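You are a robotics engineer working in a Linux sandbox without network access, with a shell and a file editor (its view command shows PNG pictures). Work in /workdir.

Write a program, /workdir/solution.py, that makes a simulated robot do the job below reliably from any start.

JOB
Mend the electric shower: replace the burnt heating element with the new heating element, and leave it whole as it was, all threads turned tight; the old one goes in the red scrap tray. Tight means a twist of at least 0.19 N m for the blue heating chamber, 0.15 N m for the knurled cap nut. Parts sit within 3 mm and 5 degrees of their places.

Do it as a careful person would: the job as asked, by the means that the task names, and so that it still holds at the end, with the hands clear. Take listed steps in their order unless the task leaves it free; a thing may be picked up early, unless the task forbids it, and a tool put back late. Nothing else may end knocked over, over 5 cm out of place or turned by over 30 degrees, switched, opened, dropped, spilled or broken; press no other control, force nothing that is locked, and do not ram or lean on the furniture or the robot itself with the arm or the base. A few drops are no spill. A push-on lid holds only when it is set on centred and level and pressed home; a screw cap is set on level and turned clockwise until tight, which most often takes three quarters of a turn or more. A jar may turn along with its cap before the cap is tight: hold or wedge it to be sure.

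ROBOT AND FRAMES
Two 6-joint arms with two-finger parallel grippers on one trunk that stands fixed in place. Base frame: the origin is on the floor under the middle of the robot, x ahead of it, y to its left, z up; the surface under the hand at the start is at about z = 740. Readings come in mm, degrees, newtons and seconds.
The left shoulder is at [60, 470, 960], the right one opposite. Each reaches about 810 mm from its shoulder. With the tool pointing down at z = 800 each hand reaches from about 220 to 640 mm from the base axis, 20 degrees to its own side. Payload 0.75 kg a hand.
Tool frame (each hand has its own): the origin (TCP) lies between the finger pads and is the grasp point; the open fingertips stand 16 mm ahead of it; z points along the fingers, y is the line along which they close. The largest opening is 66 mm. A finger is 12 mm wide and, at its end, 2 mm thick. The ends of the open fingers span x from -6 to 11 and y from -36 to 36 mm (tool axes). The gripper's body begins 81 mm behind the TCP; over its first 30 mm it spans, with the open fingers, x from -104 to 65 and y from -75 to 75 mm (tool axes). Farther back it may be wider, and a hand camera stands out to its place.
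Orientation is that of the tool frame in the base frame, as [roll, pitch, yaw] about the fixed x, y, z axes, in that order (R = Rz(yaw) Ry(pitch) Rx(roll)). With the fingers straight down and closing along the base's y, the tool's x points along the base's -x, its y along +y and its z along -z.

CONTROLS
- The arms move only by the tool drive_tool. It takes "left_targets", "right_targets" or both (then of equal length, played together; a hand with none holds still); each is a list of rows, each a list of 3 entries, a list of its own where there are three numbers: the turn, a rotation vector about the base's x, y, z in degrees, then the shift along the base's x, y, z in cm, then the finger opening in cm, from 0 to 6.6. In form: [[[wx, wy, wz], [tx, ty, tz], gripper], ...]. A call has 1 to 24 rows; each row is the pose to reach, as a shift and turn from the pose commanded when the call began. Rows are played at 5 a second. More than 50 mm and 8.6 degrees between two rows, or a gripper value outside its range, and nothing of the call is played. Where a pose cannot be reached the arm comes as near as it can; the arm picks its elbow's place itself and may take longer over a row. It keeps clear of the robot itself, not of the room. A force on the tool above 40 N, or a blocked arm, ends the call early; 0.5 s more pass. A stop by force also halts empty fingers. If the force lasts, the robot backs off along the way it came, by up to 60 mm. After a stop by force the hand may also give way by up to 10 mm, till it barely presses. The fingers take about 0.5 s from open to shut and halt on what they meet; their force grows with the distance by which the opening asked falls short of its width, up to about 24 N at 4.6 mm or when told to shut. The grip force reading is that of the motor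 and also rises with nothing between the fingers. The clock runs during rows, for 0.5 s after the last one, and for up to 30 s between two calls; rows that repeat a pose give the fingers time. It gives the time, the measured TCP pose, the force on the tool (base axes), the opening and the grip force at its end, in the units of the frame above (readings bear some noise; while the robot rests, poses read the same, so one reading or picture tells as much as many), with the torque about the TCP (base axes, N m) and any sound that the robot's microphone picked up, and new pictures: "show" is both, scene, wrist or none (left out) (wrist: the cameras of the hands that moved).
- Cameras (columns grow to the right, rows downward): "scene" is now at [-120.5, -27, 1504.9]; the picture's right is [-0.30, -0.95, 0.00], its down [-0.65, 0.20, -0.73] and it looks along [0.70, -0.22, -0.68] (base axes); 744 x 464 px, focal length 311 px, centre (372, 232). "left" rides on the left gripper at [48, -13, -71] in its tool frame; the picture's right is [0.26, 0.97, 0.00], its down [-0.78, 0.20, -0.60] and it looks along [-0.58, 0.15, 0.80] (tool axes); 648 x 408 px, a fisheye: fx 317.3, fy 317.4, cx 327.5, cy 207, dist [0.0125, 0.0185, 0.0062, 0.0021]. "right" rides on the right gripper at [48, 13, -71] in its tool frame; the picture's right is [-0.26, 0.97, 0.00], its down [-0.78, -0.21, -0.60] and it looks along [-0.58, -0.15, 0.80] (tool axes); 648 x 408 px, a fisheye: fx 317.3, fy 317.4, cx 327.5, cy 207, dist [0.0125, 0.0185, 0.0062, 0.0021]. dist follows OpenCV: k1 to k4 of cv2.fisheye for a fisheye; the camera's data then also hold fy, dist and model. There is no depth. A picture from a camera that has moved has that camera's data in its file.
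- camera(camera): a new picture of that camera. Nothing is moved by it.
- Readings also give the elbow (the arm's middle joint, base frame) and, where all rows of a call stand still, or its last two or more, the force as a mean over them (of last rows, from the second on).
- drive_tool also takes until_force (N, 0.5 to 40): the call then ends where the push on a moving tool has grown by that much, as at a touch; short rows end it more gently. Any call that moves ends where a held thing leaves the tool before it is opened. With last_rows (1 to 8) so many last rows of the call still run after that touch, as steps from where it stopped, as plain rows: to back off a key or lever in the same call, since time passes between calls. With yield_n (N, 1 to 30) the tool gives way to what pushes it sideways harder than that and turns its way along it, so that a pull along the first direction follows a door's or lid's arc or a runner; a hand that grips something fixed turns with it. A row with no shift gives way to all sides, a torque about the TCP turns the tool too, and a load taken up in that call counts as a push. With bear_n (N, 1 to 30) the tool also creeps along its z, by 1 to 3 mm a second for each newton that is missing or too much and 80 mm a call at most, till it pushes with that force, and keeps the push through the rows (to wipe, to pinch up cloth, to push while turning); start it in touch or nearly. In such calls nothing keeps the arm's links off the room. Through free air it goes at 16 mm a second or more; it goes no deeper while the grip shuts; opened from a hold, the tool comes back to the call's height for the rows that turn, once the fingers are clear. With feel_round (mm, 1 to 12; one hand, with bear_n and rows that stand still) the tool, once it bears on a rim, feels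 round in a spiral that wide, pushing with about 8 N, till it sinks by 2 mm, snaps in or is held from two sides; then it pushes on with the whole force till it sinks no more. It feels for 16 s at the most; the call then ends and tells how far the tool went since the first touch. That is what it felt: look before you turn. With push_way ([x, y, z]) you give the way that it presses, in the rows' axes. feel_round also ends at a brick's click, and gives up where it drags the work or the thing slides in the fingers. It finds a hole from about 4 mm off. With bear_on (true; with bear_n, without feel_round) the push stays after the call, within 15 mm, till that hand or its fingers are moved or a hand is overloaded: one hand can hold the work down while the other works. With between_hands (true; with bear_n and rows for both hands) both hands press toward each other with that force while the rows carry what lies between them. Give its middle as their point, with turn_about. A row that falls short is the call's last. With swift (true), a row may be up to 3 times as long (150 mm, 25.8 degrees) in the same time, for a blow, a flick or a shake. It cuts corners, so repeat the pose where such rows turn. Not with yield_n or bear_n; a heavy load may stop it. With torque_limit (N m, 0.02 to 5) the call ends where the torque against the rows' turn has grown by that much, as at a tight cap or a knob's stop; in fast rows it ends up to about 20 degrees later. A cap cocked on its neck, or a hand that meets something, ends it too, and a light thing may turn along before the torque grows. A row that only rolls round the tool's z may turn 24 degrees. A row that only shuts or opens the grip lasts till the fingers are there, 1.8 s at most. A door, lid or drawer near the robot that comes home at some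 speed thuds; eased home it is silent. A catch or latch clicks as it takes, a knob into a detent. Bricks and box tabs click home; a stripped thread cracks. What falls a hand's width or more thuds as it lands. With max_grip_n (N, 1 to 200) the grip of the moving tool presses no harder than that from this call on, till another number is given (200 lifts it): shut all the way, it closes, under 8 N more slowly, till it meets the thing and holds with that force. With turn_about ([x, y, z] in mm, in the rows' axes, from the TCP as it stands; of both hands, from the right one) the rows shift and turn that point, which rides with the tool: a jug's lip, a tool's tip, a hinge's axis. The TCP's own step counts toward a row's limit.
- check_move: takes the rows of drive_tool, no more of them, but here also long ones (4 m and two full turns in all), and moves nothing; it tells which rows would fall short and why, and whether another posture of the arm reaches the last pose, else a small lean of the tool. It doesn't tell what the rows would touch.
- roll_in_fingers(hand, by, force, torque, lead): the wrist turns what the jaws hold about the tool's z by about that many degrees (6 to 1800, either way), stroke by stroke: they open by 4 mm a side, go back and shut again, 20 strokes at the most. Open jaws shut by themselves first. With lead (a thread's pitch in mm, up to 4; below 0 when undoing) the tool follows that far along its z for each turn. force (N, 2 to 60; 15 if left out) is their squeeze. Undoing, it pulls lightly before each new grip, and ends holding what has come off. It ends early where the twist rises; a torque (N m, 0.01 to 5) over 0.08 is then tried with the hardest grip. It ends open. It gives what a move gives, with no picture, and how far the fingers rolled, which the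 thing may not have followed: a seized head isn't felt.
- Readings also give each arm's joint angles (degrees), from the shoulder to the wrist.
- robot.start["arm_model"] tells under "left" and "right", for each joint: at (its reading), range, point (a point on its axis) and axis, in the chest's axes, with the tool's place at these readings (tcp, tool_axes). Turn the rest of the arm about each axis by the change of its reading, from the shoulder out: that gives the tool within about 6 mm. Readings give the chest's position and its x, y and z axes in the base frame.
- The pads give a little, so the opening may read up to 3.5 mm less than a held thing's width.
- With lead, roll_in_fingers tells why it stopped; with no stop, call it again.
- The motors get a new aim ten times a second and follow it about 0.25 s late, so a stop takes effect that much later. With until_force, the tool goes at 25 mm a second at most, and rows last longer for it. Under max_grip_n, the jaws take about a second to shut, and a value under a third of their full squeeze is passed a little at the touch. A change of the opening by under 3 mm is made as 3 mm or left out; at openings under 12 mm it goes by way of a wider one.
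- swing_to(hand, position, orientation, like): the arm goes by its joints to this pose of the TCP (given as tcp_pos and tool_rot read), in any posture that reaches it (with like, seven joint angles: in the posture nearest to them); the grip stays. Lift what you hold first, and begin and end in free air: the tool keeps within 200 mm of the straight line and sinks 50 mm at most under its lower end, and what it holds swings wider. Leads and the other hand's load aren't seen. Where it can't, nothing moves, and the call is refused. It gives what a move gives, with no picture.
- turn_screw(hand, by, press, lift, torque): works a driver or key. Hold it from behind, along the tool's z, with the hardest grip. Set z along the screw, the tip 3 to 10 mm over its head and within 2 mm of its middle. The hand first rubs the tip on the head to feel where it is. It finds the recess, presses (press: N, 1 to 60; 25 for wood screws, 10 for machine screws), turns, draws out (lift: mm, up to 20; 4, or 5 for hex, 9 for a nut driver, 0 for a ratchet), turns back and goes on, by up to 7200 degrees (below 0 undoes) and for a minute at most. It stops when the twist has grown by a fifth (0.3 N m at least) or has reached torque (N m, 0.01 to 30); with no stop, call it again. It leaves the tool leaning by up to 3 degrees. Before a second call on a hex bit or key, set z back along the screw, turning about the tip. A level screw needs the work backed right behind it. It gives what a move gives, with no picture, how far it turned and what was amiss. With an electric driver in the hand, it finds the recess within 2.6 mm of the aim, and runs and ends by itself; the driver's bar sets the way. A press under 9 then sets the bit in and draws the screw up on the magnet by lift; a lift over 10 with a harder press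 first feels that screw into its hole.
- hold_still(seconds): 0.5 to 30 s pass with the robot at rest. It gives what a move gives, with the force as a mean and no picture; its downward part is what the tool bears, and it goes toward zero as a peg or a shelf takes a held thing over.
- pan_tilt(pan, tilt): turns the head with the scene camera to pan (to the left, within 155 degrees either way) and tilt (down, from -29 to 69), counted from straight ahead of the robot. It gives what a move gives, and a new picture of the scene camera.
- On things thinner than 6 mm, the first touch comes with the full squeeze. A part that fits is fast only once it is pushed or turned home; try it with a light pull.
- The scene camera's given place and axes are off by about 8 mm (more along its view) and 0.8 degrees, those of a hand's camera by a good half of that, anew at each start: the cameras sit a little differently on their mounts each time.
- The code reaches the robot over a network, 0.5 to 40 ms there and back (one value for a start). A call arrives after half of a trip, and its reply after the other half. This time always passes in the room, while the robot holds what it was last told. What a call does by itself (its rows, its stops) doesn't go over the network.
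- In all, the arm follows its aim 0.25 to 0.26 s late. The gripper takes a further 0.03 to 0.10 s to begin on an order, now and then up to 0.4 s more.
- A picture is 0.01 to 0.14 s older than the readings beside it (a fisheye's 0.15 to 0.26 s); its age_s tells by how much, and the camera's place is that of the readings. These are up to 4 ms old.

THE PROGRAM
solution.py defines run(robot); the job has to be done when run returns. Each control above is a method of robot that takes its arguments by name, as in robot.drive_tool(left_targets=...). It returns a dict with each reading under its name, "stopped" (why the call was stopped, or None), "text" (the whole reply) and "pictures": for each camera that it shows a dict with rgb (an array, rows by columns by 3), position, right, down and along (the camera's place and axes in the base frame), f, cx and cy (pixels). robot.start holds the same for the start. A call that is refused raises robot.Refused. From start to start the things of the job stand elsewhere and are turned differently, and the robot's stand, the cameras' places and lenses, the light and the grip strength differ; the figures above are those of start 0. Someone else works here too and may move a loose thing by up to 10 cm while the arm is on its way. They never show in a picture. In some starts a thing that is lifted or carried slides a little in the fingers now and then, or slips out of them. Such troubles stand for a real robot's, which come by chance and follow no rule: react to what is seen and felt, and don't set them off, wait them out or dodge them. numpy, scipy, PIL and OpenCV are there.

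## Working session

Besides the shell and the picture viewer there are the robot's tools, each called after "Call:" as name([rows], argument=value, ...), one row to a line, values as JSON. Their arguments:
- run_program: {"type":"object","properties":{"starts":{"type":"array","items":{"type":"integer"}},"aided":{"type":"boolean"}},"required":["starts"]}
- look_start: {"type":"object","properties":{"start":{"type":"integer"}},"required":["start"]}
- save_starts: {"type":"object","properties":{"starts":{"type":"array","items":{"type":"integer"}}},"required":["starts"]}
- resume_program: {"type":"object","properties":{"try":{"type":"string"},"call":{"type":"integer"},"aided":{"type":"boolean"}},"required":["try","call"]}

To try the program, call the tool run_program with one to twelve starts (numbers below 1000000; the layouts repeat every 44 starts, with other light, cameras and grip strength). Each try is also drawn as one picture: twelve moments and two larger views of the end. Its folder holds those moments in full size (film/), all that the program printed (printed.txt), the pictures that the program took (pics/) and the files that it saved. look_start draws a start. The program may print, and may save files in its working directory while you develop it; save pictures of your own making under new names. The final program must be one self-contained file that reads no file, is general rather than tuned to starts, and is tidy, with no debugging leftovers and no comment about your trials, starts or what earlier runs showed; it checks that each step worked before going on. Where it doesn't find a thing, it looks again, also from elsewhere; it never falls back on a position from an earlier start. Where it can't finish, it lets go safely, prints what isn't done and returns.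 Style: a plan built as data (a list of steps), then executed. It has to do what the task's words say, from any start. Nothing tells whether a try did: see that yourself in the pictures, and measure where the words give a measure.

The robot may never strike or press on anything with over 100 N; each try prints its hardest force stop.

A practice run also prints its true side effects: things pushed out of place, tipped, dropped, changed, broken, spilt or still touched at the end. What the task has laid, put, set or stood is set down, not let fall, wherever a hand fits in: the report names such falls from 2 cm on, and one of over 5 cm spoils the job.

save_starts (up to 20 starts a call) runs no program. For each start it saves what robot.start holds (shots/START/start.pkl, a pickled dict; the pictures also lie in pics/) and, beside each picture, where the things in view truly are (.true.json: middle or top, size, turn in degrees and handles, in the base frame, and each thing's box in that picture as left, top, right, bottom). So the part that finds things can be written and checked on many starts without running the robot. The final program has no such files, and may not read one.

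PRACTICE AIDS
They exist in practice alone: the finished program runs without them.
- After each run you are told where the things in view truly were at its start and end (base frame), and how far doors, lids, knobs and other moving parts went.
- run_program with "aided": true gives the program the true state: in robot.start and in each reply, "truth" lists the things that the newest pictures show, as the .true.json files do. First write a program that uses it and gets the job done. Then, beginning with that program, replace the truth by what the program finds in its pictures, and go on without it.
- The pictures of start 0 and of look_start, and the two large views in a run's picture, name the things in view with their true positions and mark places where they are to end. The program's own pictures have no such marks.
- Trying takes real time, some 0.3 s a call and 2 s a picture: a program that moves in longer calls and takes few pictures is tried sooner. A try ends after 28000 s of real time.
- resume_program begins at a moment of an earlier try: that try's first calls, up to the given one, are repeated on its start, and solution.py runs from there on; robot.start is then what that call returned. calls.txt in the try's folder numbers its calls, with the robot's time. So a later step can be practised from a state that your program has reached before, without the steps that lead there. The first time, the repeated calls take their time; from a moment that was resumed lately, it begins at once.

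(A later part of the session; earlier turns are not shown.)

```bash
cd /workdir; cat src/e_bench.py src/f_parts.py
```

```text
# ---------------------------------------------------------------- the bench, as the head camera shows it

CELL = 2.0
CORNER = np.array([120.0, -600.0])
CELLS = CORNER + CELL * np.moveaxis(np.mgrid[:380, :650], 0, -1)
PLATFORM = ((187.0, 800.0, 0.0, 900.0),)
PLATFORM_SEEN = ((172.0, 800.0, 880.0, 890.0),)
RED = np.array([1.0, -1.7, 0.7], np.float32)


def on_cells(height):
    return np.dstack([CELLS, np.full(CELLS.shape[:2], height)])


def plan_view(view, height):
    """A picture's tones laid out on a level, and where it shows that level at all."""
    pixels = view.pixels(on_cells(height))
    return sample(view.tones, pixels), view.shows(pixels)


def cell_of(points):
    index = np.round((np.asarray(points)[..., :2] - CORNER) / CELL).astype(int)
    return tuple(np.moveaxis(np.clip(index, 0, np.array(CELLS.shape[:2]) - 1), -1, 0))


def depth_of(mask):
    """How far each cell lies inside a mask."""
    return CELL * np.minimum(cv2.distanceTransform(mask.astype(np.uint8), cv2.DIST_L2, 5), 999)


def mean_over(image, inner, outer, shift=(0, 0)):
    """Mean of a plan view over a ring round each cell."""
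    half = int(outer / CELL) + 1
    radii = CELL * np.hypot(*np.mgrid[-half:half + 1, -half:half + 1])
    ring = ((radii >= inner) & (radii <= outer)).astype(np.float32)
    means = cv2.filter2D(image.astype(np.float32), -1, ring / ring.sum())
    return np.roll(means, np.round(-np.array(shift) / CELL).astype(int), (0, 1))


def peaks_of(score, least, apart):
    """Places of the local maxima of a plan view, the highest first."""
    tops = (score == ndimage.maximum_filter(score, int(apart / CELL))) & (score > least)
    return CELLS[tops][np.argsort(-score[tops])]


def find_shower(view):
    """Pose of the shower's board: a light plate over a dark base, on a square board."""
    light, shown = plan_view(view, HOLES_HIGH - 3)
    light, low = light.mean(2), plan_view(view, BENCH + 22)[0].mean(2)
    plate = mean_over(light, 25, 52)
    spread = np.sqrt(np.maximum(mean_over(light ** 2, 25, 52) - plate ** 2, 0))
    base = np.mean([mean_over(low, 0, 3, 53 * level(angle)[:2]) for angle in range(150, 211, 15)], axis=0)
    within_reach = (norm(CELLS - shoulder("left")[:2], axis=2) < 660) & (CELLS[..., 0] > 220) & (depth_of(shown) > 70)
    score = (plate - 0.5 * base - 2 * spread - 0.5 * mean_over(light, 66, 78)) * within_reach
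    shape = BASE + ((60.0, 0, 81.0, 99.0),)
    fits = [fit_outline([view], shape, search_outline(view, shape, [frame(rot_z(yaw), np.r_[place, BENCH])
                                                                  for yaw in range(0, 90, 6)], 12, 2.5)[0],
                        [4, 4, 0, 0, 0, 4], (2.5, 2, 1.5)) for place in peaks_of(score, 0.1, 80)[:3]]
    quality, pose = max(fits, key=lambda fit: fit[0], default=(0, None))
    print("shower", [(round(q, 2), p[:2, 3], round(float(score[cell_of(p[:, 3])]), 2)) for q, p in fits])  # DEBUG
    return pose if quality > 0.5 else None


def is_red(tones):
    return (tones @ RED > 0.17) & (tones[..., 0] - tones[..., 1] > 0.24)


def find_tray(view):
    """Pose of the red tray, or None. Black (the robot) counts neither for it nor against it."""
    tones, shown = plan_view(view, BENCH + 14)
    known = shown & (tones.mean(2) > 4.25)
    red = is_red(tones) & shown
    votes = np.where(red, 1.0, -1.0 * known).astype(np.float32)
    offsets = CELL * np.moveaxis(np.mgrid[-45:46, -45:46], 0, -1)
    best = (-1.0, None)
    for yaw in range(0, 180, 5):
        outside = (np.abs(offsets @ rot_z(yaw)[:2, :2]) - TRAY[0][:2]).max(-1)
        inside, round_ = (outside < 0).astype(np.float32), ((outside > 3) & (outside < 12)).astype(np.float32)
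        score = (cv2.filter2D(votes, -1, inside) - cv2.filter2D(red.astype(np.float32), -1, round_)) / inside.sum()
        if score.max() > best[0]:
            best = (score.max(), frame(rot_z(yaw), np.r_[CELLS.reshape(-1, 2)[score.argmax()], BENCH]))
    print("tray", round(float(best[0]), 2), best[1][:2, 3], heading(best[1][:, 0]))  # DEBUG
    if best[0] < 0.3:
        return None
    guesses = [best[1] @ frame(rot_z(yaw)) for yaw in (0, -3, 3, -6, 6)]
    return (search_outline(view, TRAY_RIM, guesses, 16, 2) + guesses)[0]


def sight_tray(view, pose):
    """Pose of the tray as a hand's camera shows its rim, or None."""
    for reach, yaws in ((30, (0, -4, 4)), (105, range(-24, 25, 4))):
        for guess in search_outline(view, TRAY_RIM, [pose @ frame(rot_z(yaw)) for yaw in yaws], reach, 2.5)[:2]:
            quality, seen = fit_outline([view], TRAY_RIM, guess, [4, 4, 1, 0.3, 0.3, 4])
            floor = view.pixels(carry(seen, rims([(35, 20, 14, 14)])))
            print("   tray rim", round(quality, 2), desc(seen), is_red(sample(view.tones, floor)).mean())  # DEBUG
            if quality > 0.6 and is_red(sample(view.tones, floor)).mean() > 0.3:
                return frame(rot_z(heading(seen[:, 0])), np.r_[seen[:2, 3], BENCH])
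    return None


class Thing:
    def __init__(self, name, shape, pose=None, hollow=None):
        self.name, self.shape, self.pose, self.hollow = name, shape, pose, hollow

    def distance(self, points):
        local = (points - self.pose[:3, 3]) @ self.pose[:3, :3]
        outside = distance_to(self.shape, local)
        return np.maximum(outside, -distance_to(self.hollow, local)) if self.hollow else outside

    def shadow(self, view):
        """The cells of the bench that it hides from a camera."""
        mask, eye = np.zeros(CELLS.shape[:2], np.uint8), view.pose[:3, 3]
        for layer in self.shape:
            rays = carry(self.pose, rims([layer], 24)) - eye
            corners = (eye + rays * (BENCH - eye[2]) / rays[:, 2:])[:, :2]
            cv2.fillConvexPoly(mask, cv2.convexHull(np.round((corners - CORNER) / CELL).astype(np.int32)[:, ::-1]), 1)
        return mask > 0


class Bench:
    """Known things with their shapes, and a map of what is bare bench and what may stand on the rest."""

    def __init__(self, things):
        self.things = things + [Thing("platform", PLATFORM, np.eye(4))]
        self.first_view = self.view = self.tones = self.bare = self.odd = self.hidden = None
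        self.heights = np.zeros(CELLS.shape[:2])

    def standing(self, but=()):
        return [thing for thing in self.things if thing.pose is not None and thing not in but]

    def read(self, view):
        """Sort the cells into bare, hidden by known things, and odd; odd ones get a cautious height."""
        self.view, self.first_view = view, self.first_view or view
        tones, shown = plan_view(view, BENCH)
        things = np.any([thing.shadow(view) for thing in self.standing()[:-1]], axis=0)
        away = depth_of(~things)
        self.hidden = (away < 7) | Thing("", PLATFORM_SEEN, np.eye(4)).shadow(view)
        near = (away > 10) & (away < 40) & shown & ~self.hidden
        near &= tones @ RED > np.percentile(tones[near] @ RED, 30)
        self.tones = tones = tones - np.median(tones[near], axis=0)
        light = tones.mean(2)
        edge = norm(np.hypot(*np.gradient(tones, axis=(0, 1))), axis=2) > 0.075
        plain = ((np.abs(tones @ RED) < 0.045) & (np.abs(tones[..., 1] - tones[..., 2]) < 0.07)
                 & (light > -0.7) & (light < 0.35) & ~edge & shown & ~self.hidden)
        labels, count = ndimage.label(~plain & ~self.hidden)
        area, edges = (np.bincount(labels.ravel(), weights) * CELL ** 2 for weights in (None, edge.ravel()))
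        plain |= ((area < 5000) & (edges < 300))[labels] & (labels > 0)
        labels, count = ndimage.label(depth_of(plain) > 3)
        touching = np.bincount(labels[near], minlength=count + 1) > 30
        self.bare = depth_of(~(touching[labels] & (labels > 0))) < 5
        self.odd = ~self.bare & ~self.hidden
        self.heights = self.heights_of(depth_of(depth_of(self.odd) <= 3) < 5, self.bare | things, view.pose[:3, 3])

    def heights_of(self, solid, bench, eye):
        """A thing on the bench is no taller than the patch that it hides from the camera allows."""
        def seen_at(height):
            return cell_of(eye[:2] + (CELLS - eye[:2]) * (eye[2] - BENCH) / (eye[2] - BENCH - height))

        rising = solid & np.any([bench[seen_at(-depth)] for depth in np.geomspace(10, 1000, 20)], axis=0)
        heights = 15.0 * rising
        for height in range(10, 261, 10):
            rising = rising & solid[seen_at(height)]
            heights += 10 * rising
        least = solid * np.minimum(15 + 1.5 * depth_of(~self.bare), 55)
        return np.max([heights, least, ndimage.maximum_filter(heights, 13) - 80], axis=0)

    def room(self, points, but=()):
        """Distance from each point to the nearest thing."""
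        height = self.heights[cell_of(points)]
        return np.min([np.where(height > 0, 0.7 * (points[:, 2] - BENCH - height), 99)]
                      + [thing.distance(points) for thing in self.standing(but)], 0)

    def explain(self, place, radius):
        """An odd patch has turned out to be a known thing."""
        self.read(self.view)
        self.heights[norm(CELLS - place[:2], axis=2) < radius] = 0

    def shun(self, place):
        """A place that looked bare has turned out to be no bench."""
        self.bare[norm(CELLS - place[:2], axis=2) < 50] = False

    def spots(self, radius, near, but):
        """Free (cost, place) pairs for a thing of this radius, the cheapest first: roomy ones near a place."""
        places = on_cells(BENCH)[::9, ::9][self.bare[::9, ::9]]
        room = np.min([depth_of(self.bare)[cell_of(places)]]
                      + [self.room(places + height * UP, but) for height in (5, 50)], axis=0) - radius
        costs = norm(places - near, axis=1) / 15 + 0.7 * np.maximum(0, 40 - room)
        return [(costs[i] - costs.min(), places[i]) for i in np.argsort(costs) if room[i] > 8]

    def patches(self, part, near):
        """Where odd patches suggest a part, the likeliest first; for a lost one, only those that are new."""
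        odd, radius, eye = self.odd, max(part.radius, part.length / 2), self.view.pose[:3, 3]
        if part.last_seen is not None:
            change = self.view.tones - self.first_view.tones
            odd = odd & (norm(sample(change - np.median(change, (0, 1)), self.view.pixels(on_cells(BENCH))), axis=2) > 0.15)
        amount = mean_over(odd, 0, radius)
        places = peaks_of(amount - mean_over(odd, radius + 4, radius + 12), 0.12, 2 * radius)
        cells = cell_of(places)
        off_tone = mean_over(self.tones * odd[..., None], 0, radius)[cells] / amount[cells][:, None] - part.tone
        costs = (norm(off_tone, axis=1) + 4 * np.abs(off_tone @ RED) + norm(places - near[:2], axis=1) / 500
                 - mean_over(self.bare, radius + 6, radius + 20)[cells])
        print("patches", [(p, round(float(c), 2), t) for c, p, t in sorted(zip(costs, places, off_tone), key=lambda x: x[0])[:3]])  # DEBUG
        places = places + (eye[:2] - places) * part.half_high / (eye[2] - BENCH)
        return [np.r_[place, BENCH] for place in places[np.argsort(costs)]]

    def blind_spots(self, near):
        """Places that known things hide from the head camera, the nearest to a place first."""
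        places = on_cells(BENCH)[::25, ::25][(self.hidden & (depth_of(~self.bare) < 70))[::25, ::25]]
        return sorted(places[self.room(places + 20 * UP) > 3], key=lambda place: norm(place - near))


# ---------------------------------------------------------------- the parts and the ways to grip them

# The tool's pose is given in the part's frame. A low grip is taken with the finger ends on the bench.
Grip = namedtuple("Grip", "cost tool opening width low")
STANDING, LYING, UPSIDE_DOWN = np.eye(3), rot_y(90), rot_y(180)
LIKELY, SURE = 0.42, 0.56  # shares of an outline that lie on edges


class Part(Thing):
    """A part of the shower. Heights count from its foot, but `seat` is that foot's height over the bench.

    Coming down, it meets its counterpart `meets` over the seat. The fingers take it at the height `waist`,
    where it is `width` wide, with the TCP `back` behind that. `tone` is its colour against the bench's."""

    rests = (STANDING,)
    yaws, spins, rolls = (0,), range(0, 360, 15), (0,)
    tilts, lifts = (25, 45, 65, 90), (0, -11, 11)
    leans, off_centre = (0, 15, 30, 45), 0.0
    pitch = turns = 0

    def __init__(self, name, shape, tone):
        super().__init__(name, shape)
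        self.tone, self.length = np.array(tone), shape[-1][3]
        self.radius = max(np.hypot(a, b) for a, b, _, _ in shape)
        self.half_high = min(self.radius, self.length / 2)
        self.bulk = np.vstack([rims(shape), rims(shape, 6) * [0.5, 0.5, 1]])
        self.grip, self.opening = self.waist + self.back, min(self.width + 20, OPEN)
        self.yaw, self.fitted, self.hold, self.last_seen = 0.0, False, None, None

    @property
    def lying(self):
        return abs(self.pose[2, 2]) < 0.5

    def middle(self, pose=None):
        return carry(self.pose if pose is None else pose, [0, 0, self.length / 2])

    def lose(self, pose=None):
        self.last_seen, self.pose, self.fitted = self.middle(pose), None, False

    def centred(self, axes, middle):
        return frame(axes, middle - axes[:, 2] * self.length / 2)

    def swung(self, yaw):
        """Its pose, turned about the vertical through its middle."""
        return self.centred(rot_z(yaw) @ self.pose[:3, :3], self.middle())

    def rested(self, axes, place):
        """Its pose with these axes when it rests on a level, its middle over a place on that level."""
        pose = self.centred(axes, place)
        return raised(pose, place[2] - carry(pose, rims(self.shape, 24))[:, 2].min())

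    def attitude(self, standing, hold):
        """Of the ways to stand, or to lie, the one in which the hand that holds it points down best."""
        def awkward(axes):
            tool = axes @ hold[:3, :3].T
            return tool[2, 2] + abs(tool[2, 1])

        lying = [axes @ rot_z(spin) for axes in self.rests if abs(axes[2, 2]) < 0.5 for spin in self.spins]
        return STANDING if standing or not lying else min(lying, key=awkward)

    # ---- seeing it

    def rest_poses(self, place):
        return [self.rested(rot_z(yaw) @ axes, place) for axes in self.rests
                for yaw in (self.yaws if abs(axes[2, 2]) > 0.9 else range(0, 360, 12))]

    def tumbled_poses(self, middle):
        attitudes = [rot_z(yaw) @ axes for axes in self.rests if abs(axes[2, 2]) > 0.9 for yaw in self.yaws]
        attitudes += [rot_z(yaw) @ rot_y(tilt) @ rot_z(roll)
                      for tilt in self.tilts for yaw in range(0, 360, 20) for roll in self.rolls]
        return [self.centred(axes, middle + lift * UP) for axes in attitudes for lift in self.lifts]

    def edges(self, pose):
        return self.shape

    def plausible(self, view, pose):
        return True

    def sight(self, views, guesses, reach, play, least=LIKELY):
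        """The pose near one of the guesses that some views bear out best, with that guess; or (None, None)."""
        fits = []
        for tilt in sorted({round(guess[2, 2], 1) for guess in guesses}):
            alike = [guess for guess in guesses if round(guess[2, 2], 1) == tilt]
            edges = self.edges(alike[0])
            for view in views:
                near = search_outline(view, edges, alike, reach, 1.5 if reach < 40 else 2.5) if reach else alike
                fits += [fit_outline(views, edges, guess, play) + (guess,) for guess in near[:4]]
        fits = sorted((fit for fit in fits if self.plausible(views[0], fit[1])), key=lambda fit: -fit[0])
        print("   sight", self.name, [(round(fit[0], 2), round(float(fit[1][2, 2]), 2)) for fit in fits[:5]], desc(fits[0][1] if fits else None))  # DEBUG
        return fits[0][1:] if fits and fits[0][0] > least else (None, None)

    def sight_at_rest(self, view, guesses, reach, tilt, least=LIKELY):
        """The pose of a part that rests: its attitude is that of a guess, turned about the vertical."""
        pose, guess = self.sight([view], guesses, reach, [3, 3, 1 + 2 * tilt, tilt, tilt, 8], least)
        if pose is None:
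            return None
        return self.centred(rot_z(turn_of(pose[:3, :3] @ guess[:3, :3].T)[2]) @ guess[:3, :3], self.middle(pose))

    # ---- gripping it

    def grips(self, leans=(0,)):
        """Grips across its waist from all sides, the tool leaning so far from its axis."""
        return [Grip(0.35 * lean + 3 * self.off_centre * abs(level(yaw)[0]),
                     aim([0, 0, self.waist], yaw, lean) @ frame(place=(-2.5 if lean else -self.off_centre, 0, -self.back)),
                     self.opening, self.width, False) for lean in leans for yaw in range(0, 360, 15)]

    def raising_grips(self):
        """The grips by which it can be stood up."""
        return self.grips(self.leans)

    def flat_grips(self):
        """The grips by which it can be laid down."""
        return self.grips((70, 90, 110, 135)) if len(self.rests) > 1 else []


class Nut(Part):
    seat, meets, waist, back, width = 118, 10, 10, 9.5, 34
    pitch, turns, tight = 1.5, 6, 0.28
    rests, tilts = (STANDING, LYING, UPSIDE_DOWN), (20, 40)

    def edges(self, pose):
        return NUT_RIM if pose[2, 2] > 0.8 else NUT_BAND

    def plausible(self, view, pose):
        """Brass shows in its middle only when it is upside down."""
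        if abs(pose[2, 2]) < 0.8:
            return True
        top = self.length * (pose[2, 2] > 0)
        hole, face = (np.median(sample(view.tones, view.pixels(carry(pose, rims([(radius, 0, top, top)])))) @ [1, 0, -1])
                      for radius in (2.5, 11))
        return (hole > face + 0.2) == (pose[2, 2] < 0)


class Plate(Part):
    seat, meets, waist, back, width = 81, 27, 32, 10, 42
    tilts, lifts, leans = (20, 40, 55), (0, 22), (0, 10, 20)
    holes = frame(place=(0, 0, 24.0))

    def sight(self, views, guesses, reach, play, least=LIKELY):
        """The plate is known by its holes, which repeat every 60 degrees."""
        for view in views:
            dots = dark_dots(view.rgb)
            for guess in guesses:
                holes = find_plate(view, dots, guess @ self.holes, reach + 10)
                if holes is not None:
                    yaw = heading(holes[:3, :3].T @ guess[:3, 0])
                    pose = holes @ frame(rot_z(yaw - wrap(yaw, 60))) @ inv(self.holes)
                    print("   sight", self.name, desc(pose))  # DEBUG
                    return pose, guess
        return None, None

    def sight_at_rest(self, view, guesses, reach, tilt, least=LIKELY):
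        """Its holes show a tilt well enough to keep it."""
        pose = self.sight([view], guesses, reach, None)[0]
        return frame(rot_z(heading(pose[:, 0])), pose[:3, 3]) if pose is not None and slope(pose) < 3 else pose


class Chamber(Part):
    seat, meets, waist, back, width = 48, 9, 40, 8, 54
    pitch, turns, tight = 3, 2, 0.32
    rests = (STANDING, LYING)


class Element(Part):
    seat, meets, waist, back, width = 48, 9, 40.5, 2.5, 17
    rests = (rot_y(88.7) @ rot_z(90), STANDING, rot_y(96.4))
    yaws, spins, rolls = range(0, 180, 12), (0, 180), (0, 90)
    off_centre = 2.0

    def low_grip(self, cost, at, opening, width, lean, side=0, roll=0, swing=0):
        """Grip of the lying part at a point of its axis, the tool leaning toward its foot unless swung round."""
        yaw, point = heading(-self.pose[:, 2]) + swing, carry(self.pose, [0, 0, at])
        axes = turn(side * level(yaw)) @ aim(point, yaw, lean, roll)[:3, :3]
        tool = frame(axes, point - 2.5 * axes[:, 0])
        sunk = carry(self.pose, self.bulk)[:, 2].min() - carry(tool, hand_points(opening)[:8, :3])[:, 2].min()
        tool = shifted(tool, axes[:, 2] * sunk / axes[2, 2])
        return Grip(cost + 0.8 * abs(side), inv(self.pose) @ tool, opening, width, True)

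    def raising_grips(self):
        """When it lies: at the knob and half way round, so that the other half stands it up."""
        if not self.lying:
            return self.grips(self.leans)
        return [self.low_grip(0.4 * (45 - lean), self.waist, 38.0, 17, lean) for lean in (45, 41)]

    def flat_grips(self):
        """Across the coil, or end to end."""
        leans = [(lean, roll) for lean in (0, -15, 15, -30, 30, -40, 40) for roll in (0, 180) if self.lying]
        return ([self.low_grip(0.3 * abs(lean) + (36 - opening) / 2, 27 + 0.14 * abs(lean), opening, 16, lean, side, roll)
                 for lean, roll in leans for side in (0, -12, 12, -24, 24) for opening in (36.0, 26.0)]
                + [self.low_grip(0.3 * abs(lean) + 10, 23, OPEN, 45, lean, 0, roll, 90) for lean, roll in leans])
```

```bash
cd /workdir; cat src/g_hands.py
```

```text
# ---------------------------------------------------------------- finding, taking and setting down

# A way to move a part: by which arm and grips, to stand or lie, in the tray or not, and what a goal costs later on.
Route = namedtuple("Route", "cost arm grips standing to_tray later", defaults=(False, None))
HOVER = 30.0
FLATTEST = -0.45  # upward part of the tool's z


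def cheapest(options):
    return min(options, key=lambda option: option[0])


class Hands:
    """Both arms at the bench, with what is known of the things on it."""

    def __init__(self, robot, parts):
        self.robot, self.parts = robot, parts
        self.left, self.right = self.arms = Arm(robot, "left"), Arm(robot, "right")
        self.base, self.socket = Thing("shower", BASE, hollow=HOLLOW), Thing("socket", SOCKET)
        self.tray = Thing("tray", TRAY, hollow=TRAY_HOLLOW)
        self.bench = Bench([self.base, self.socket, self.tray] + parts)
        self.scene_shift = np.zeros(3)

    def seat_of(self, part):
        return frame(rot_z(part.yaw), self.base.pose[:3, 3] + part.seat * UP)

    def over_shower(self, part, pose):
        return norm((part.middle(pose) - self.base.pose[:3, 3])[:2]) < BASE[-1][0] + part.radius

    def above_shower(self):
        """The height that clears the shower and all that is fitted to it."""
        return BENCH + 10 + max([BASE[-1][3]] + [part.seat + part.length for part in self.parts if part.fitted])

    # ---- planning

    def room(self, arm, joints, opening, but=()):
        """Least spare room round the hand, and least height of the hand over the bench (finger ends aside)."""
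        points, needs = arm.body(joints, opening)
        return (self.bench.room(points, but) - needs).min(), (points[24:, 2] - needs[24:]).min() - BENCH

    def rate(self, arm, tool, opening, but=(), back=HOVER * UP):
        """Cost of going to a pose by way of a hover; infinite if either cannot be had."""
        postures = [arm.solve(pose) if pose[2, 2] < FLATTEST else None for pose in (tool, shifted(tool, back))]
        if any(joints is None or strain(joints) == np.inf for joints in postures):
            return np.inf
        room, height = self.room(arm, postures[0], opening, but)
        if min(room + 2, height) >= 0:
            room = min(room, self.room(arm, postures[1], opening, but)[0])
        if min(room + 2, height) < 0:
            return np.inf
        return strain(postures[0]) + 2 * max(0, 10 - room) + 15 * max(0, -room) + max(0, 10 - height)

    def rate_grip(self, arm, part, pose, grip):
        tool = pose @ grip.tool
        return grip.cost + 40 * abs(tool[2, 1]) + self.rate(arm, tool, grip.opening, [part], -HOVER * tool[:3, 2])

    def cheapest_grip(self, arm, part, grips):
        """Tells for a goal what taking the part up from there would cost."""
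        return lambda pose: min((self.rate_grip(arm, part, pose, grip) for grip in grips), default=np.inf)

    def spots_for(self, route, part):
        if not route.to_tray:
            radius = part.radius if route.standing else max(part.radius, part.length / 2) + 5
            return self.bench.spots(radius, self.base.pose[:3, 3], [part])
        places = [(0.25 * abs(x) + 0.6 * abs(y), (x, y, TRAY_FLOOR)) for x in (0, -15, 15, -30, 30) for y in (0, -13, 13)
                  if route.standing or abs(x) + 2 * abs(y) < 20]
        return [(cost, carry(self.tray.pose, place)) for cost, place in sorted(places)]

    def best_goal(self, route, part, hold, opening):
        """The cheapest (cost, pose) goal of a route for a part that is held so; the cost is infinite without one."""
        arm, axes, best = route.arm, part.attitude(route.standing, hold), (np.inf, None)
        poses = [part.rested(rot_z(yaw) @ axes, np.zeros(3)) for yaw in range(0, 360, 20)]
        for (cost, spot), pose in product(self.spots_for(route, part), poses):
            pose = shifted(pose, spot)
            tool = pose @ inv(hold)
            if cost + 10 > best[0] or tool[2, 2] > FLATTEST:
                break
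            cost += self.rate(arm, tool, opening, [part])
            if cost < best[0] and arm.load:
                cost += abs(arm.solve(tool)[5] - arm.joints[5]) / 25
            if cost < best[0] and route.later:
                cost += route.later(pose)
            best = cheapest([best, (cost, pose)])
        return best

    def choose(self, part, routes):
        """The cheapest route and grip by which a part gets from where it is to a goal, or (None, None)."""
        best = (np.inf, None, None)
        for route in routes:
            tried = set()
            for cost, grip in sorted(((route.cost + self.rate_grip(route.arm, part, part.pose, grip), grip)
                                      for grip in route.grips), key=lambda option: option[0]):
                if cost + 8 >= best[0]:
                    break
                hold = inv(grip.tool)
                slant = tuple(np.round(part.attitude(route.standing, hold)[2] @ grip.tool[:3, :3], 1))
                if slant not in tried:
                    tried.add(slant)
                    best = cheapest([best, (cost + self.best_goal(route, part, hold, grip.opening)[0], route, grip)])
        print("   choose", part.name, round(best[0], 1), best[1] and (best[1].arm.hand, best[1].cost, desc(part.pose @ best[2].tool), best[2].opening))  # DEBUG
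        return best[1:]

    def clearance(self, arm, joints):
        """Least room round the hand and its load, the bench included."""
        pose, room = arm.pose_at(joints), self.room(arm, joints, arm.width // 6 * 6 + 6)[0]
        points = carry(pose, hand_points(OPEN)[:8, :3])
        if arm.load:
            points = np.vstack([points, carry(pose @ arm.load.hold, arm.load.bulk)])
            room = min(room, self.bench.room(points[8:]).min())
        return min(room, points[:, 2].min() - BENCH)

    def way_to(self, arm, end):
        """Joint angles that lead up as far as needed, across (if need be near the shoulder), and down to a posture.

        Near an end beside something tall, the room that this end has is enough."""
        ends = [(joints, arm.pose_at(joints)[:3, 3]) for joints in (arm.joints, end)]
        rooms = [(place[:2], self.clearance(arm, arm.upward(joints, place[2] + 100)[-1]) - 2) for joints, place in ends]

        def clear(joints):
            place = arm.pose_at(joints)[:2, 3]
            return self.clearance(arm, joints) > min(margin, *(room + 0.2 * norm(place - at) for at, room in rooms))

        for margin, tucked in product((17, 8, 2), (False, True)):
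            for height in np.arange(min(1090, *(place[2] for _, place in ends)), 1100, 20):
                up, down = arm.upward(arm.joints, height), arm.upward(end, height)[::-1]
                stations = [up[-1]] + [arm.tucked(joints) for joints in (up[-1], down[0]) if tucked] + [down[0]]
                legs = [(start, stop, arm.across(start, stop)) for start, stop in zip(stations, stations[1:])]
                if all(clear(joints) for start, stop, leg in legs for joints in np.linspace(start, stop, 2 * len(leg) + 1)):
                    if margin < 17 or tucked: print("   way", margin, tucked, height)  # DEBUG
                    return up[1:] + [joints for _, _, leg in legs for joints in leg] + down[1:]
        raise Trouble(f"the {arm.hand} arm has no clear way")

    # ---- moving

    def check(self, arm):
        """Raise Trouble if the last move was stopped or the hand has lost its load."""
        stopped, part = arm.stopped, arm.load
        if stopped:
            arm.relax()
        if part and arm.width < 6:
            arm.load = None
            part.lose(arm.pose @ part.hold)
            raise Trouble(f"the {part.name} slipped from the fingers")
        if stopped:
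            raise Trouble(f"the {arm.hand} arm was {stopped}")

    def move(self, arm, goal, **options):
        arm.move(arm.within_reach(goal), **options)
        self.check(arm)

    def travel(self, arm, goal):
        end = arm.solve(goal)
        if end is None:
            raise Trouble(f"the {arm.hand} arm cannot reach {goal[:3, 3].round()}")
        arm.follow(self.way_to(arm, end))
        self.check(arm)
        for limit in (4, 8, 8):
            if norm(gap(arm.pose, goal)[:3]) > limit:
                self.move(arm, goal)
        if norm(gap(arm.pose, goal)[:3]) > 25:
            raise Trouble(f"the {arm.hand} arm is held up on its way")

    def park(self, arm):
        pose = arm.facing(arm.shoulder + [260, 0, 120])
        if norm(gap(arm.pose, pose)[:3]) > 20:
            self.travel(arm, pose)

    def reach_out(self, arm, goal):
        self.park(self.right if arm is self.left else self.left)
        self.travel(arm, arm.within_reach(goal))

    # ---- looking

    def scene(self, reply):
        view = View(reply["pictures"]["scene"])
        view.pose = shifted(view.given, self.scene_shift)
        keep(view)  # DEBUG
        return view

    def survey(self):
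        """With both arms out of the way, find the tray anew and map the bench."""
        for arm in self.arms:
            self.park(arm)
        view = self.scene(self.robot.camera(camera="scene"))
        self.tray.pose = find_tray(view)
        self.bench.read(view)

    def view_of(self, part, place, arms, unlike=None):
        """Picture of a place from a hand with a clear line of sight, not from the side of an earlier one; or None."""
        options = [(np.inf, None, None)]
        for arm, away, lean, roll in product(arms, (95, 135), (0, 15, 30, 45), range(-135, 136, 45)):
            tool = arm.facing(place, roll, lean) @ frame(place=(25, 0, -away))
            eye, cost = (tool @ arm.mount)[:3, 3], self.rate(arm, tool, OPEN, back=0 * UP)
            if cost < np.inf and (unlike is None or unit(eye - place) @ unit(unlike.pose[:3, 3] - place) < 0.88):
                cost += 3 * max(0, 20 - self.bench.room(np.linspace(place, eye, 12)[4:], [part]).min())
                cost += 0.3 * (lean + away) + 15 * (arm is self.right) + norm(gap(arm.pose, tool)[3:]) / 30
                options.append((cost, arm, tool))
        _, arm, tool = cheapest(options)
        if arm is None:
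            return None
        self.reach_out(arm, tool)
        arm.grip(OPEN)
        return arm.look()

    def second_view(self, part, place, view):
        """A view together with one from another side, if that can be had."""
        other = self.view_of(part, place, [view.arm], view)
        return [view] if other is None else [view, other]

    def look_for(self, part, place, reach, on_level=True):
        """Look closely at a place, on a level or not. If the part is there, note its pose and give the picture."""
        middle = place + on_level * (part.half_high + 5) * UP
        view = self.view_of(part, middle, self.arms)
        if view is None:
            return None
        guesses, pose, sure = part.rest_poses(place) * on_level, None, view.arm.calibrated
        if on_level:
            pose = part.sight_at_rest(view, guesses, reach + 18 * (not sure), 1 if sure else 3, SURE)
        if pose is None:
            views = self.second_view(part, middle, view)
            pose = part.sight(views, guesses + part.tumbled_poses(middle), max(reach, 40), [3, 3, 7, 10, 10, 10],
                              SURE - 0.06 * (len(views) - 1))[0]
        loose = [other for other in self.parts if other.pose is not None and not other.fitted]
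        if pose is None or any(norm(other.middle() - part.middle(pose)) < 14 for other in loose):
            return None
        part.pose = pose
        return view

    def find(self, part):
        """Find a part: at patches that the head camera shows, on the shower, and where the bench is hidden."""
        self.survey()
        seat, lost = self.seat_of(part), part.last_seen is not None
        near = part.last_seen if lost else seat[:3, 3]
        looks = [(place, 18) for place in self.bench.patches(part, near)[:3]]
        if lost and all(other.seat < part.seat for other in self.parts if other.fitted):
            looks.append((part.middle(seat), 50, False))
        if lost and not self.over_shower(part, frame(place=near)):
            looks.append((np.r_[near[:2], BENCH], 36))
        for look in looks + [(place, 36) for place in self.bench.blind_spots(near)[:6]]:
            if self.look_for(part, *look):
                break
        else:
            raise Trouble(f"the {part.name} is nowhere to be seen")
        off = part.pose[:3, 3] - seat[:3, 3]
        if part.pitch and norm(off[:2]) < 4 and off[2] < part.meets + 3 and part.pose[2, 2] > 0.99:
            part.pose, part.fitted = raised(seat, max(0, off[2])), True
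        self.bench.explain(part.middle(), max(part.radius, part.length / 2) + 16)

    def measure_hold(self, arm):
        """See how the part lies in the fingers now; tells whether it could be seen."""
        part, view = arm.load, arm.look()
        self.check(arm)
        pose = part.sight([view], [arm.pose @ part.hold], 0, [2, 2, 2, 3, 3, 4])[0]
        if pose is None:
            pads = np.array([2.5, 0, 7])
            slid = [raised(arm.pose @ frame(rot_y(angle), pads - rot_y(angle) @ pads) @ part.hold, -drop)
                    for drop in (0, -3, 3, 6, 9) for angle in range(-24, 25, 6)]
            pose = part.sight([view], slid, 6, [2, 2, 2, 3, 3, 4])[0]
        if pose is not None:
            print("   hold changed by", gap(arm.pose @ part.hold, pose))  # DEBUG
            part.hold = inv(arm.pose) @ pose
        return pose is not None

    def place_tray(self, view):
        """Note where a hand's picture shows the tray; tells whether it did."""
        pose = sight_tray(view, self.tray.pose)
        if pose is not None:
            self.tray.pose = pose
        return pose is not None

    # ---- taking and setting down

    def shut_on(self, arm, part, width):
        if abs(arm.grip(0) - width) > 5:
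            part.lose()
            raise Trouble(f"the fingers missed the {part.name}")

    def come_down(self, arm, goal, *tolerances):
        """Bring the open fingers down round a part; a touch is fine only at the very end."""
        arm.move(goal, step=5, until_force=12)
        if arm.stopped and norm(gap(arm.pose, goal)[:3]) < 4:
            arm.relax()
        else:
            self.check(arm)
            arm.settle(goal, *tolerances)

    def take_hold(self, arm, part):
        """The gripped part goes with the hand from now on."""
        part.hold, part.pose, part.fitted, arm.load = inv(arm.pose) @ part.pose, None, False, part

    def pick_up(self, arm, part, grip):
        """Bring the open fingers round a part, looking at it again on the way; shut them and lift."""
        def tool(back=0.0):
            return arm.within_reach(part.pose @ grip.tool @ frame(place=(0, 0, -back)))

        planned = part.middle()
        self.reach_out(arm, tool(HOVER))
        pose = part.sight_at_rest(arm.look(), [part.swung(yaw) for yaw in (0, -8, 8)[:len(part.yaws)]], 21, 1)
        if pose is not None:
            part.pose = pose
        elif not part.fitted:
            part.lose()
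            raise Trouble(f"the {part.name} is not where it was")
        if norm(part.middle() - planned) > 4:
            if self.rate_grip(arm, part, part.pose, grip) == np.inf:
                raise Trouble(f"the {part.name} needs another grip")
            self.move(arm, tool(HOVER), step=12)
        arm.grip(grip.opening)
        if grip.low:
            self.move(arm, raised(tool(), 10), step=12)
            arm.settle(raised(tool(), 10), 1.5, 3, 2)
            if not arm.lower(tool(), 1, 14) or arm.pose[2, 3] > tool()[2, 3] + 8:
                part.lose()
                raise Trouble(f"the fingers did not get down beside the {part.name}")
        else:
            self.come_down(arm, tool())
        self.shut_on(arm, part, grip.width)
        off = arm.pose[:3, 3] - tool()[:3, 3]
        part.pose = shifted(part.pose, arm.pose[:3, 1] * (arm.pose[:3, 1] @ off) + grip.low * off[2] * UP)
        st(arm, "   gripped")  # DEBUG
        self.take_hold(arm, part)
        self.lift(arm)

    def lift(self, arm):
        """Lift the load straight up; out of the shower, till it is clear of it."""
        start, pose = arm.pose, arm.pose @ arm.load.hold
        rise = self.above_shower() - carry(pose, arm.load.bulk)[:, 2].min()
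        self.move(arm, raised(start, 16), step=4)
        if rise > 18 and self.over_shower(arm.load, pose):
            self.move(arm, raised(start, rise), step=10)

    def let_go(self, arm, part, opening, pose):
        arm.relax()
        arm.grip(opening)
        arm.load, part.pose = None, pose

    def carry_over(self, route, opening):
        """Carry the load over the best goal of a route, or else over any free spot; gives that goal."""
        arm, part = route.arm, route.arm.load
        standing = (arm.pose @ part.hold)[2, 2] > 0.7
        for way in (route, Route(0, arm, (), standing), Route(0, arm, (), not standing)):
            goal = self.best_goal(way, part, part.hold, opening)[1]
            if goal is not None:
                self.reach_out(arm, raised(goal @ inv(part.hold), HOVER))
                return goal
        raise Trouble(f"there is no room for the {part.name}")

    def set_down(self, route, opening):
        """Carry the load to a goal, lower it till it rests, and let go. One that hangs askew is looked for afterward."""
        arm, part = route.arm, route.arm.load
        goal, tray = self.carry_over(route, opening), self.tray.pose
        seen = not route.to_tray or self.place_tray(arm.look())
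        if route.to_tray and norm(gap(tray, self.tray.pose)[:2]) > 3:
            goal = self.carry_over(route, opening)
        planned = goal @ inv(part.hold)
        seen &= self.measure_hold(arm)
        tool = goal @ inv(part.hold)
        sure = seen and norm(gap(planned, tool)[3:]) < 20 and self.rate(arm, tool, opening, [part], 12 * UP) < np.inf
        if sure:
            self.move(arm, raised(tool, 12), step=12)
        else:
            tool = planned
        landed = arm.lower(tool, 1 if sure else HOVER - 4, 16)
        st(arm, f"   set down {tool[:3, 3]} {sure}")  # DEBUG
        if not landed or arm.width < 6:
            self.check(arm)
            self.bench.shun(goal[:3, 3])
            raise Trouble(f"the {part.name} did not come to rest")
        off = arm.pose[:3, 3] - tool[:3, 3]
        self.let_go(arm, part, opening, shifted(goal, off * [1, 1, 0]))
        if not sure or off[2] > 10:
            part.lose()
        self.move(arm, raised(tool, max(0, off[2]) + HOVER + 5), step=12)

    def transfer(self, part, routes):
        """Move a part by the best of some routes; tells whether there was one."""
        route, grip = self.choose(part, routes)
        if route is not None:
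            self.pick_up(route.arm, part, grip)
            self.set_down(route, grip.opening)
        return route is not None

    # ---- after trouble

    def put_away(self, arm):
        if arm.load and arm.width > 6:
            self.lift(arm)
            self.set_down(Route(0, arm, (), (arm.pose @ arm.load.hold)[2, 2] > 0.7), min(arm.width + 20, OPEN))

    def lower_in_place(self, arm):
        if arm.load and arm.width > 6:
            height = carry(arm.pose @ arm.load.hold, arm.load.bulk)[:, 2].min() - BENCH
            arm.lower(raised(arm.pose, -height), height, 12)

    def open_and_rise(self, arm):
        part, arm.load = arm.load, None
        if part:
            part.lose(arm.pose @ part.hold)
        if part or arm.pose[2, 3] < 1000:
            arm.relax()
            arm.grip(min(max(arm.width + 12, arm.opening), OPEN))
            arm.follow(arm.upward(arm.joints, arm.pose[2, 3] + HOVER))

    def recover(self):
        """Set down what a hand still holds, at worst where it is; open the hands and lift them clear."""
        for arm, remedy in product(self.arms, (self.put_away, self.put_away, self.lower_in_place, self.open_and_rise)):
            try:
                remedy(arm)
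            except (Trouble, self.robot.Refused) as trouble:
                print(f"trouble (letting go): {trouble}")
```

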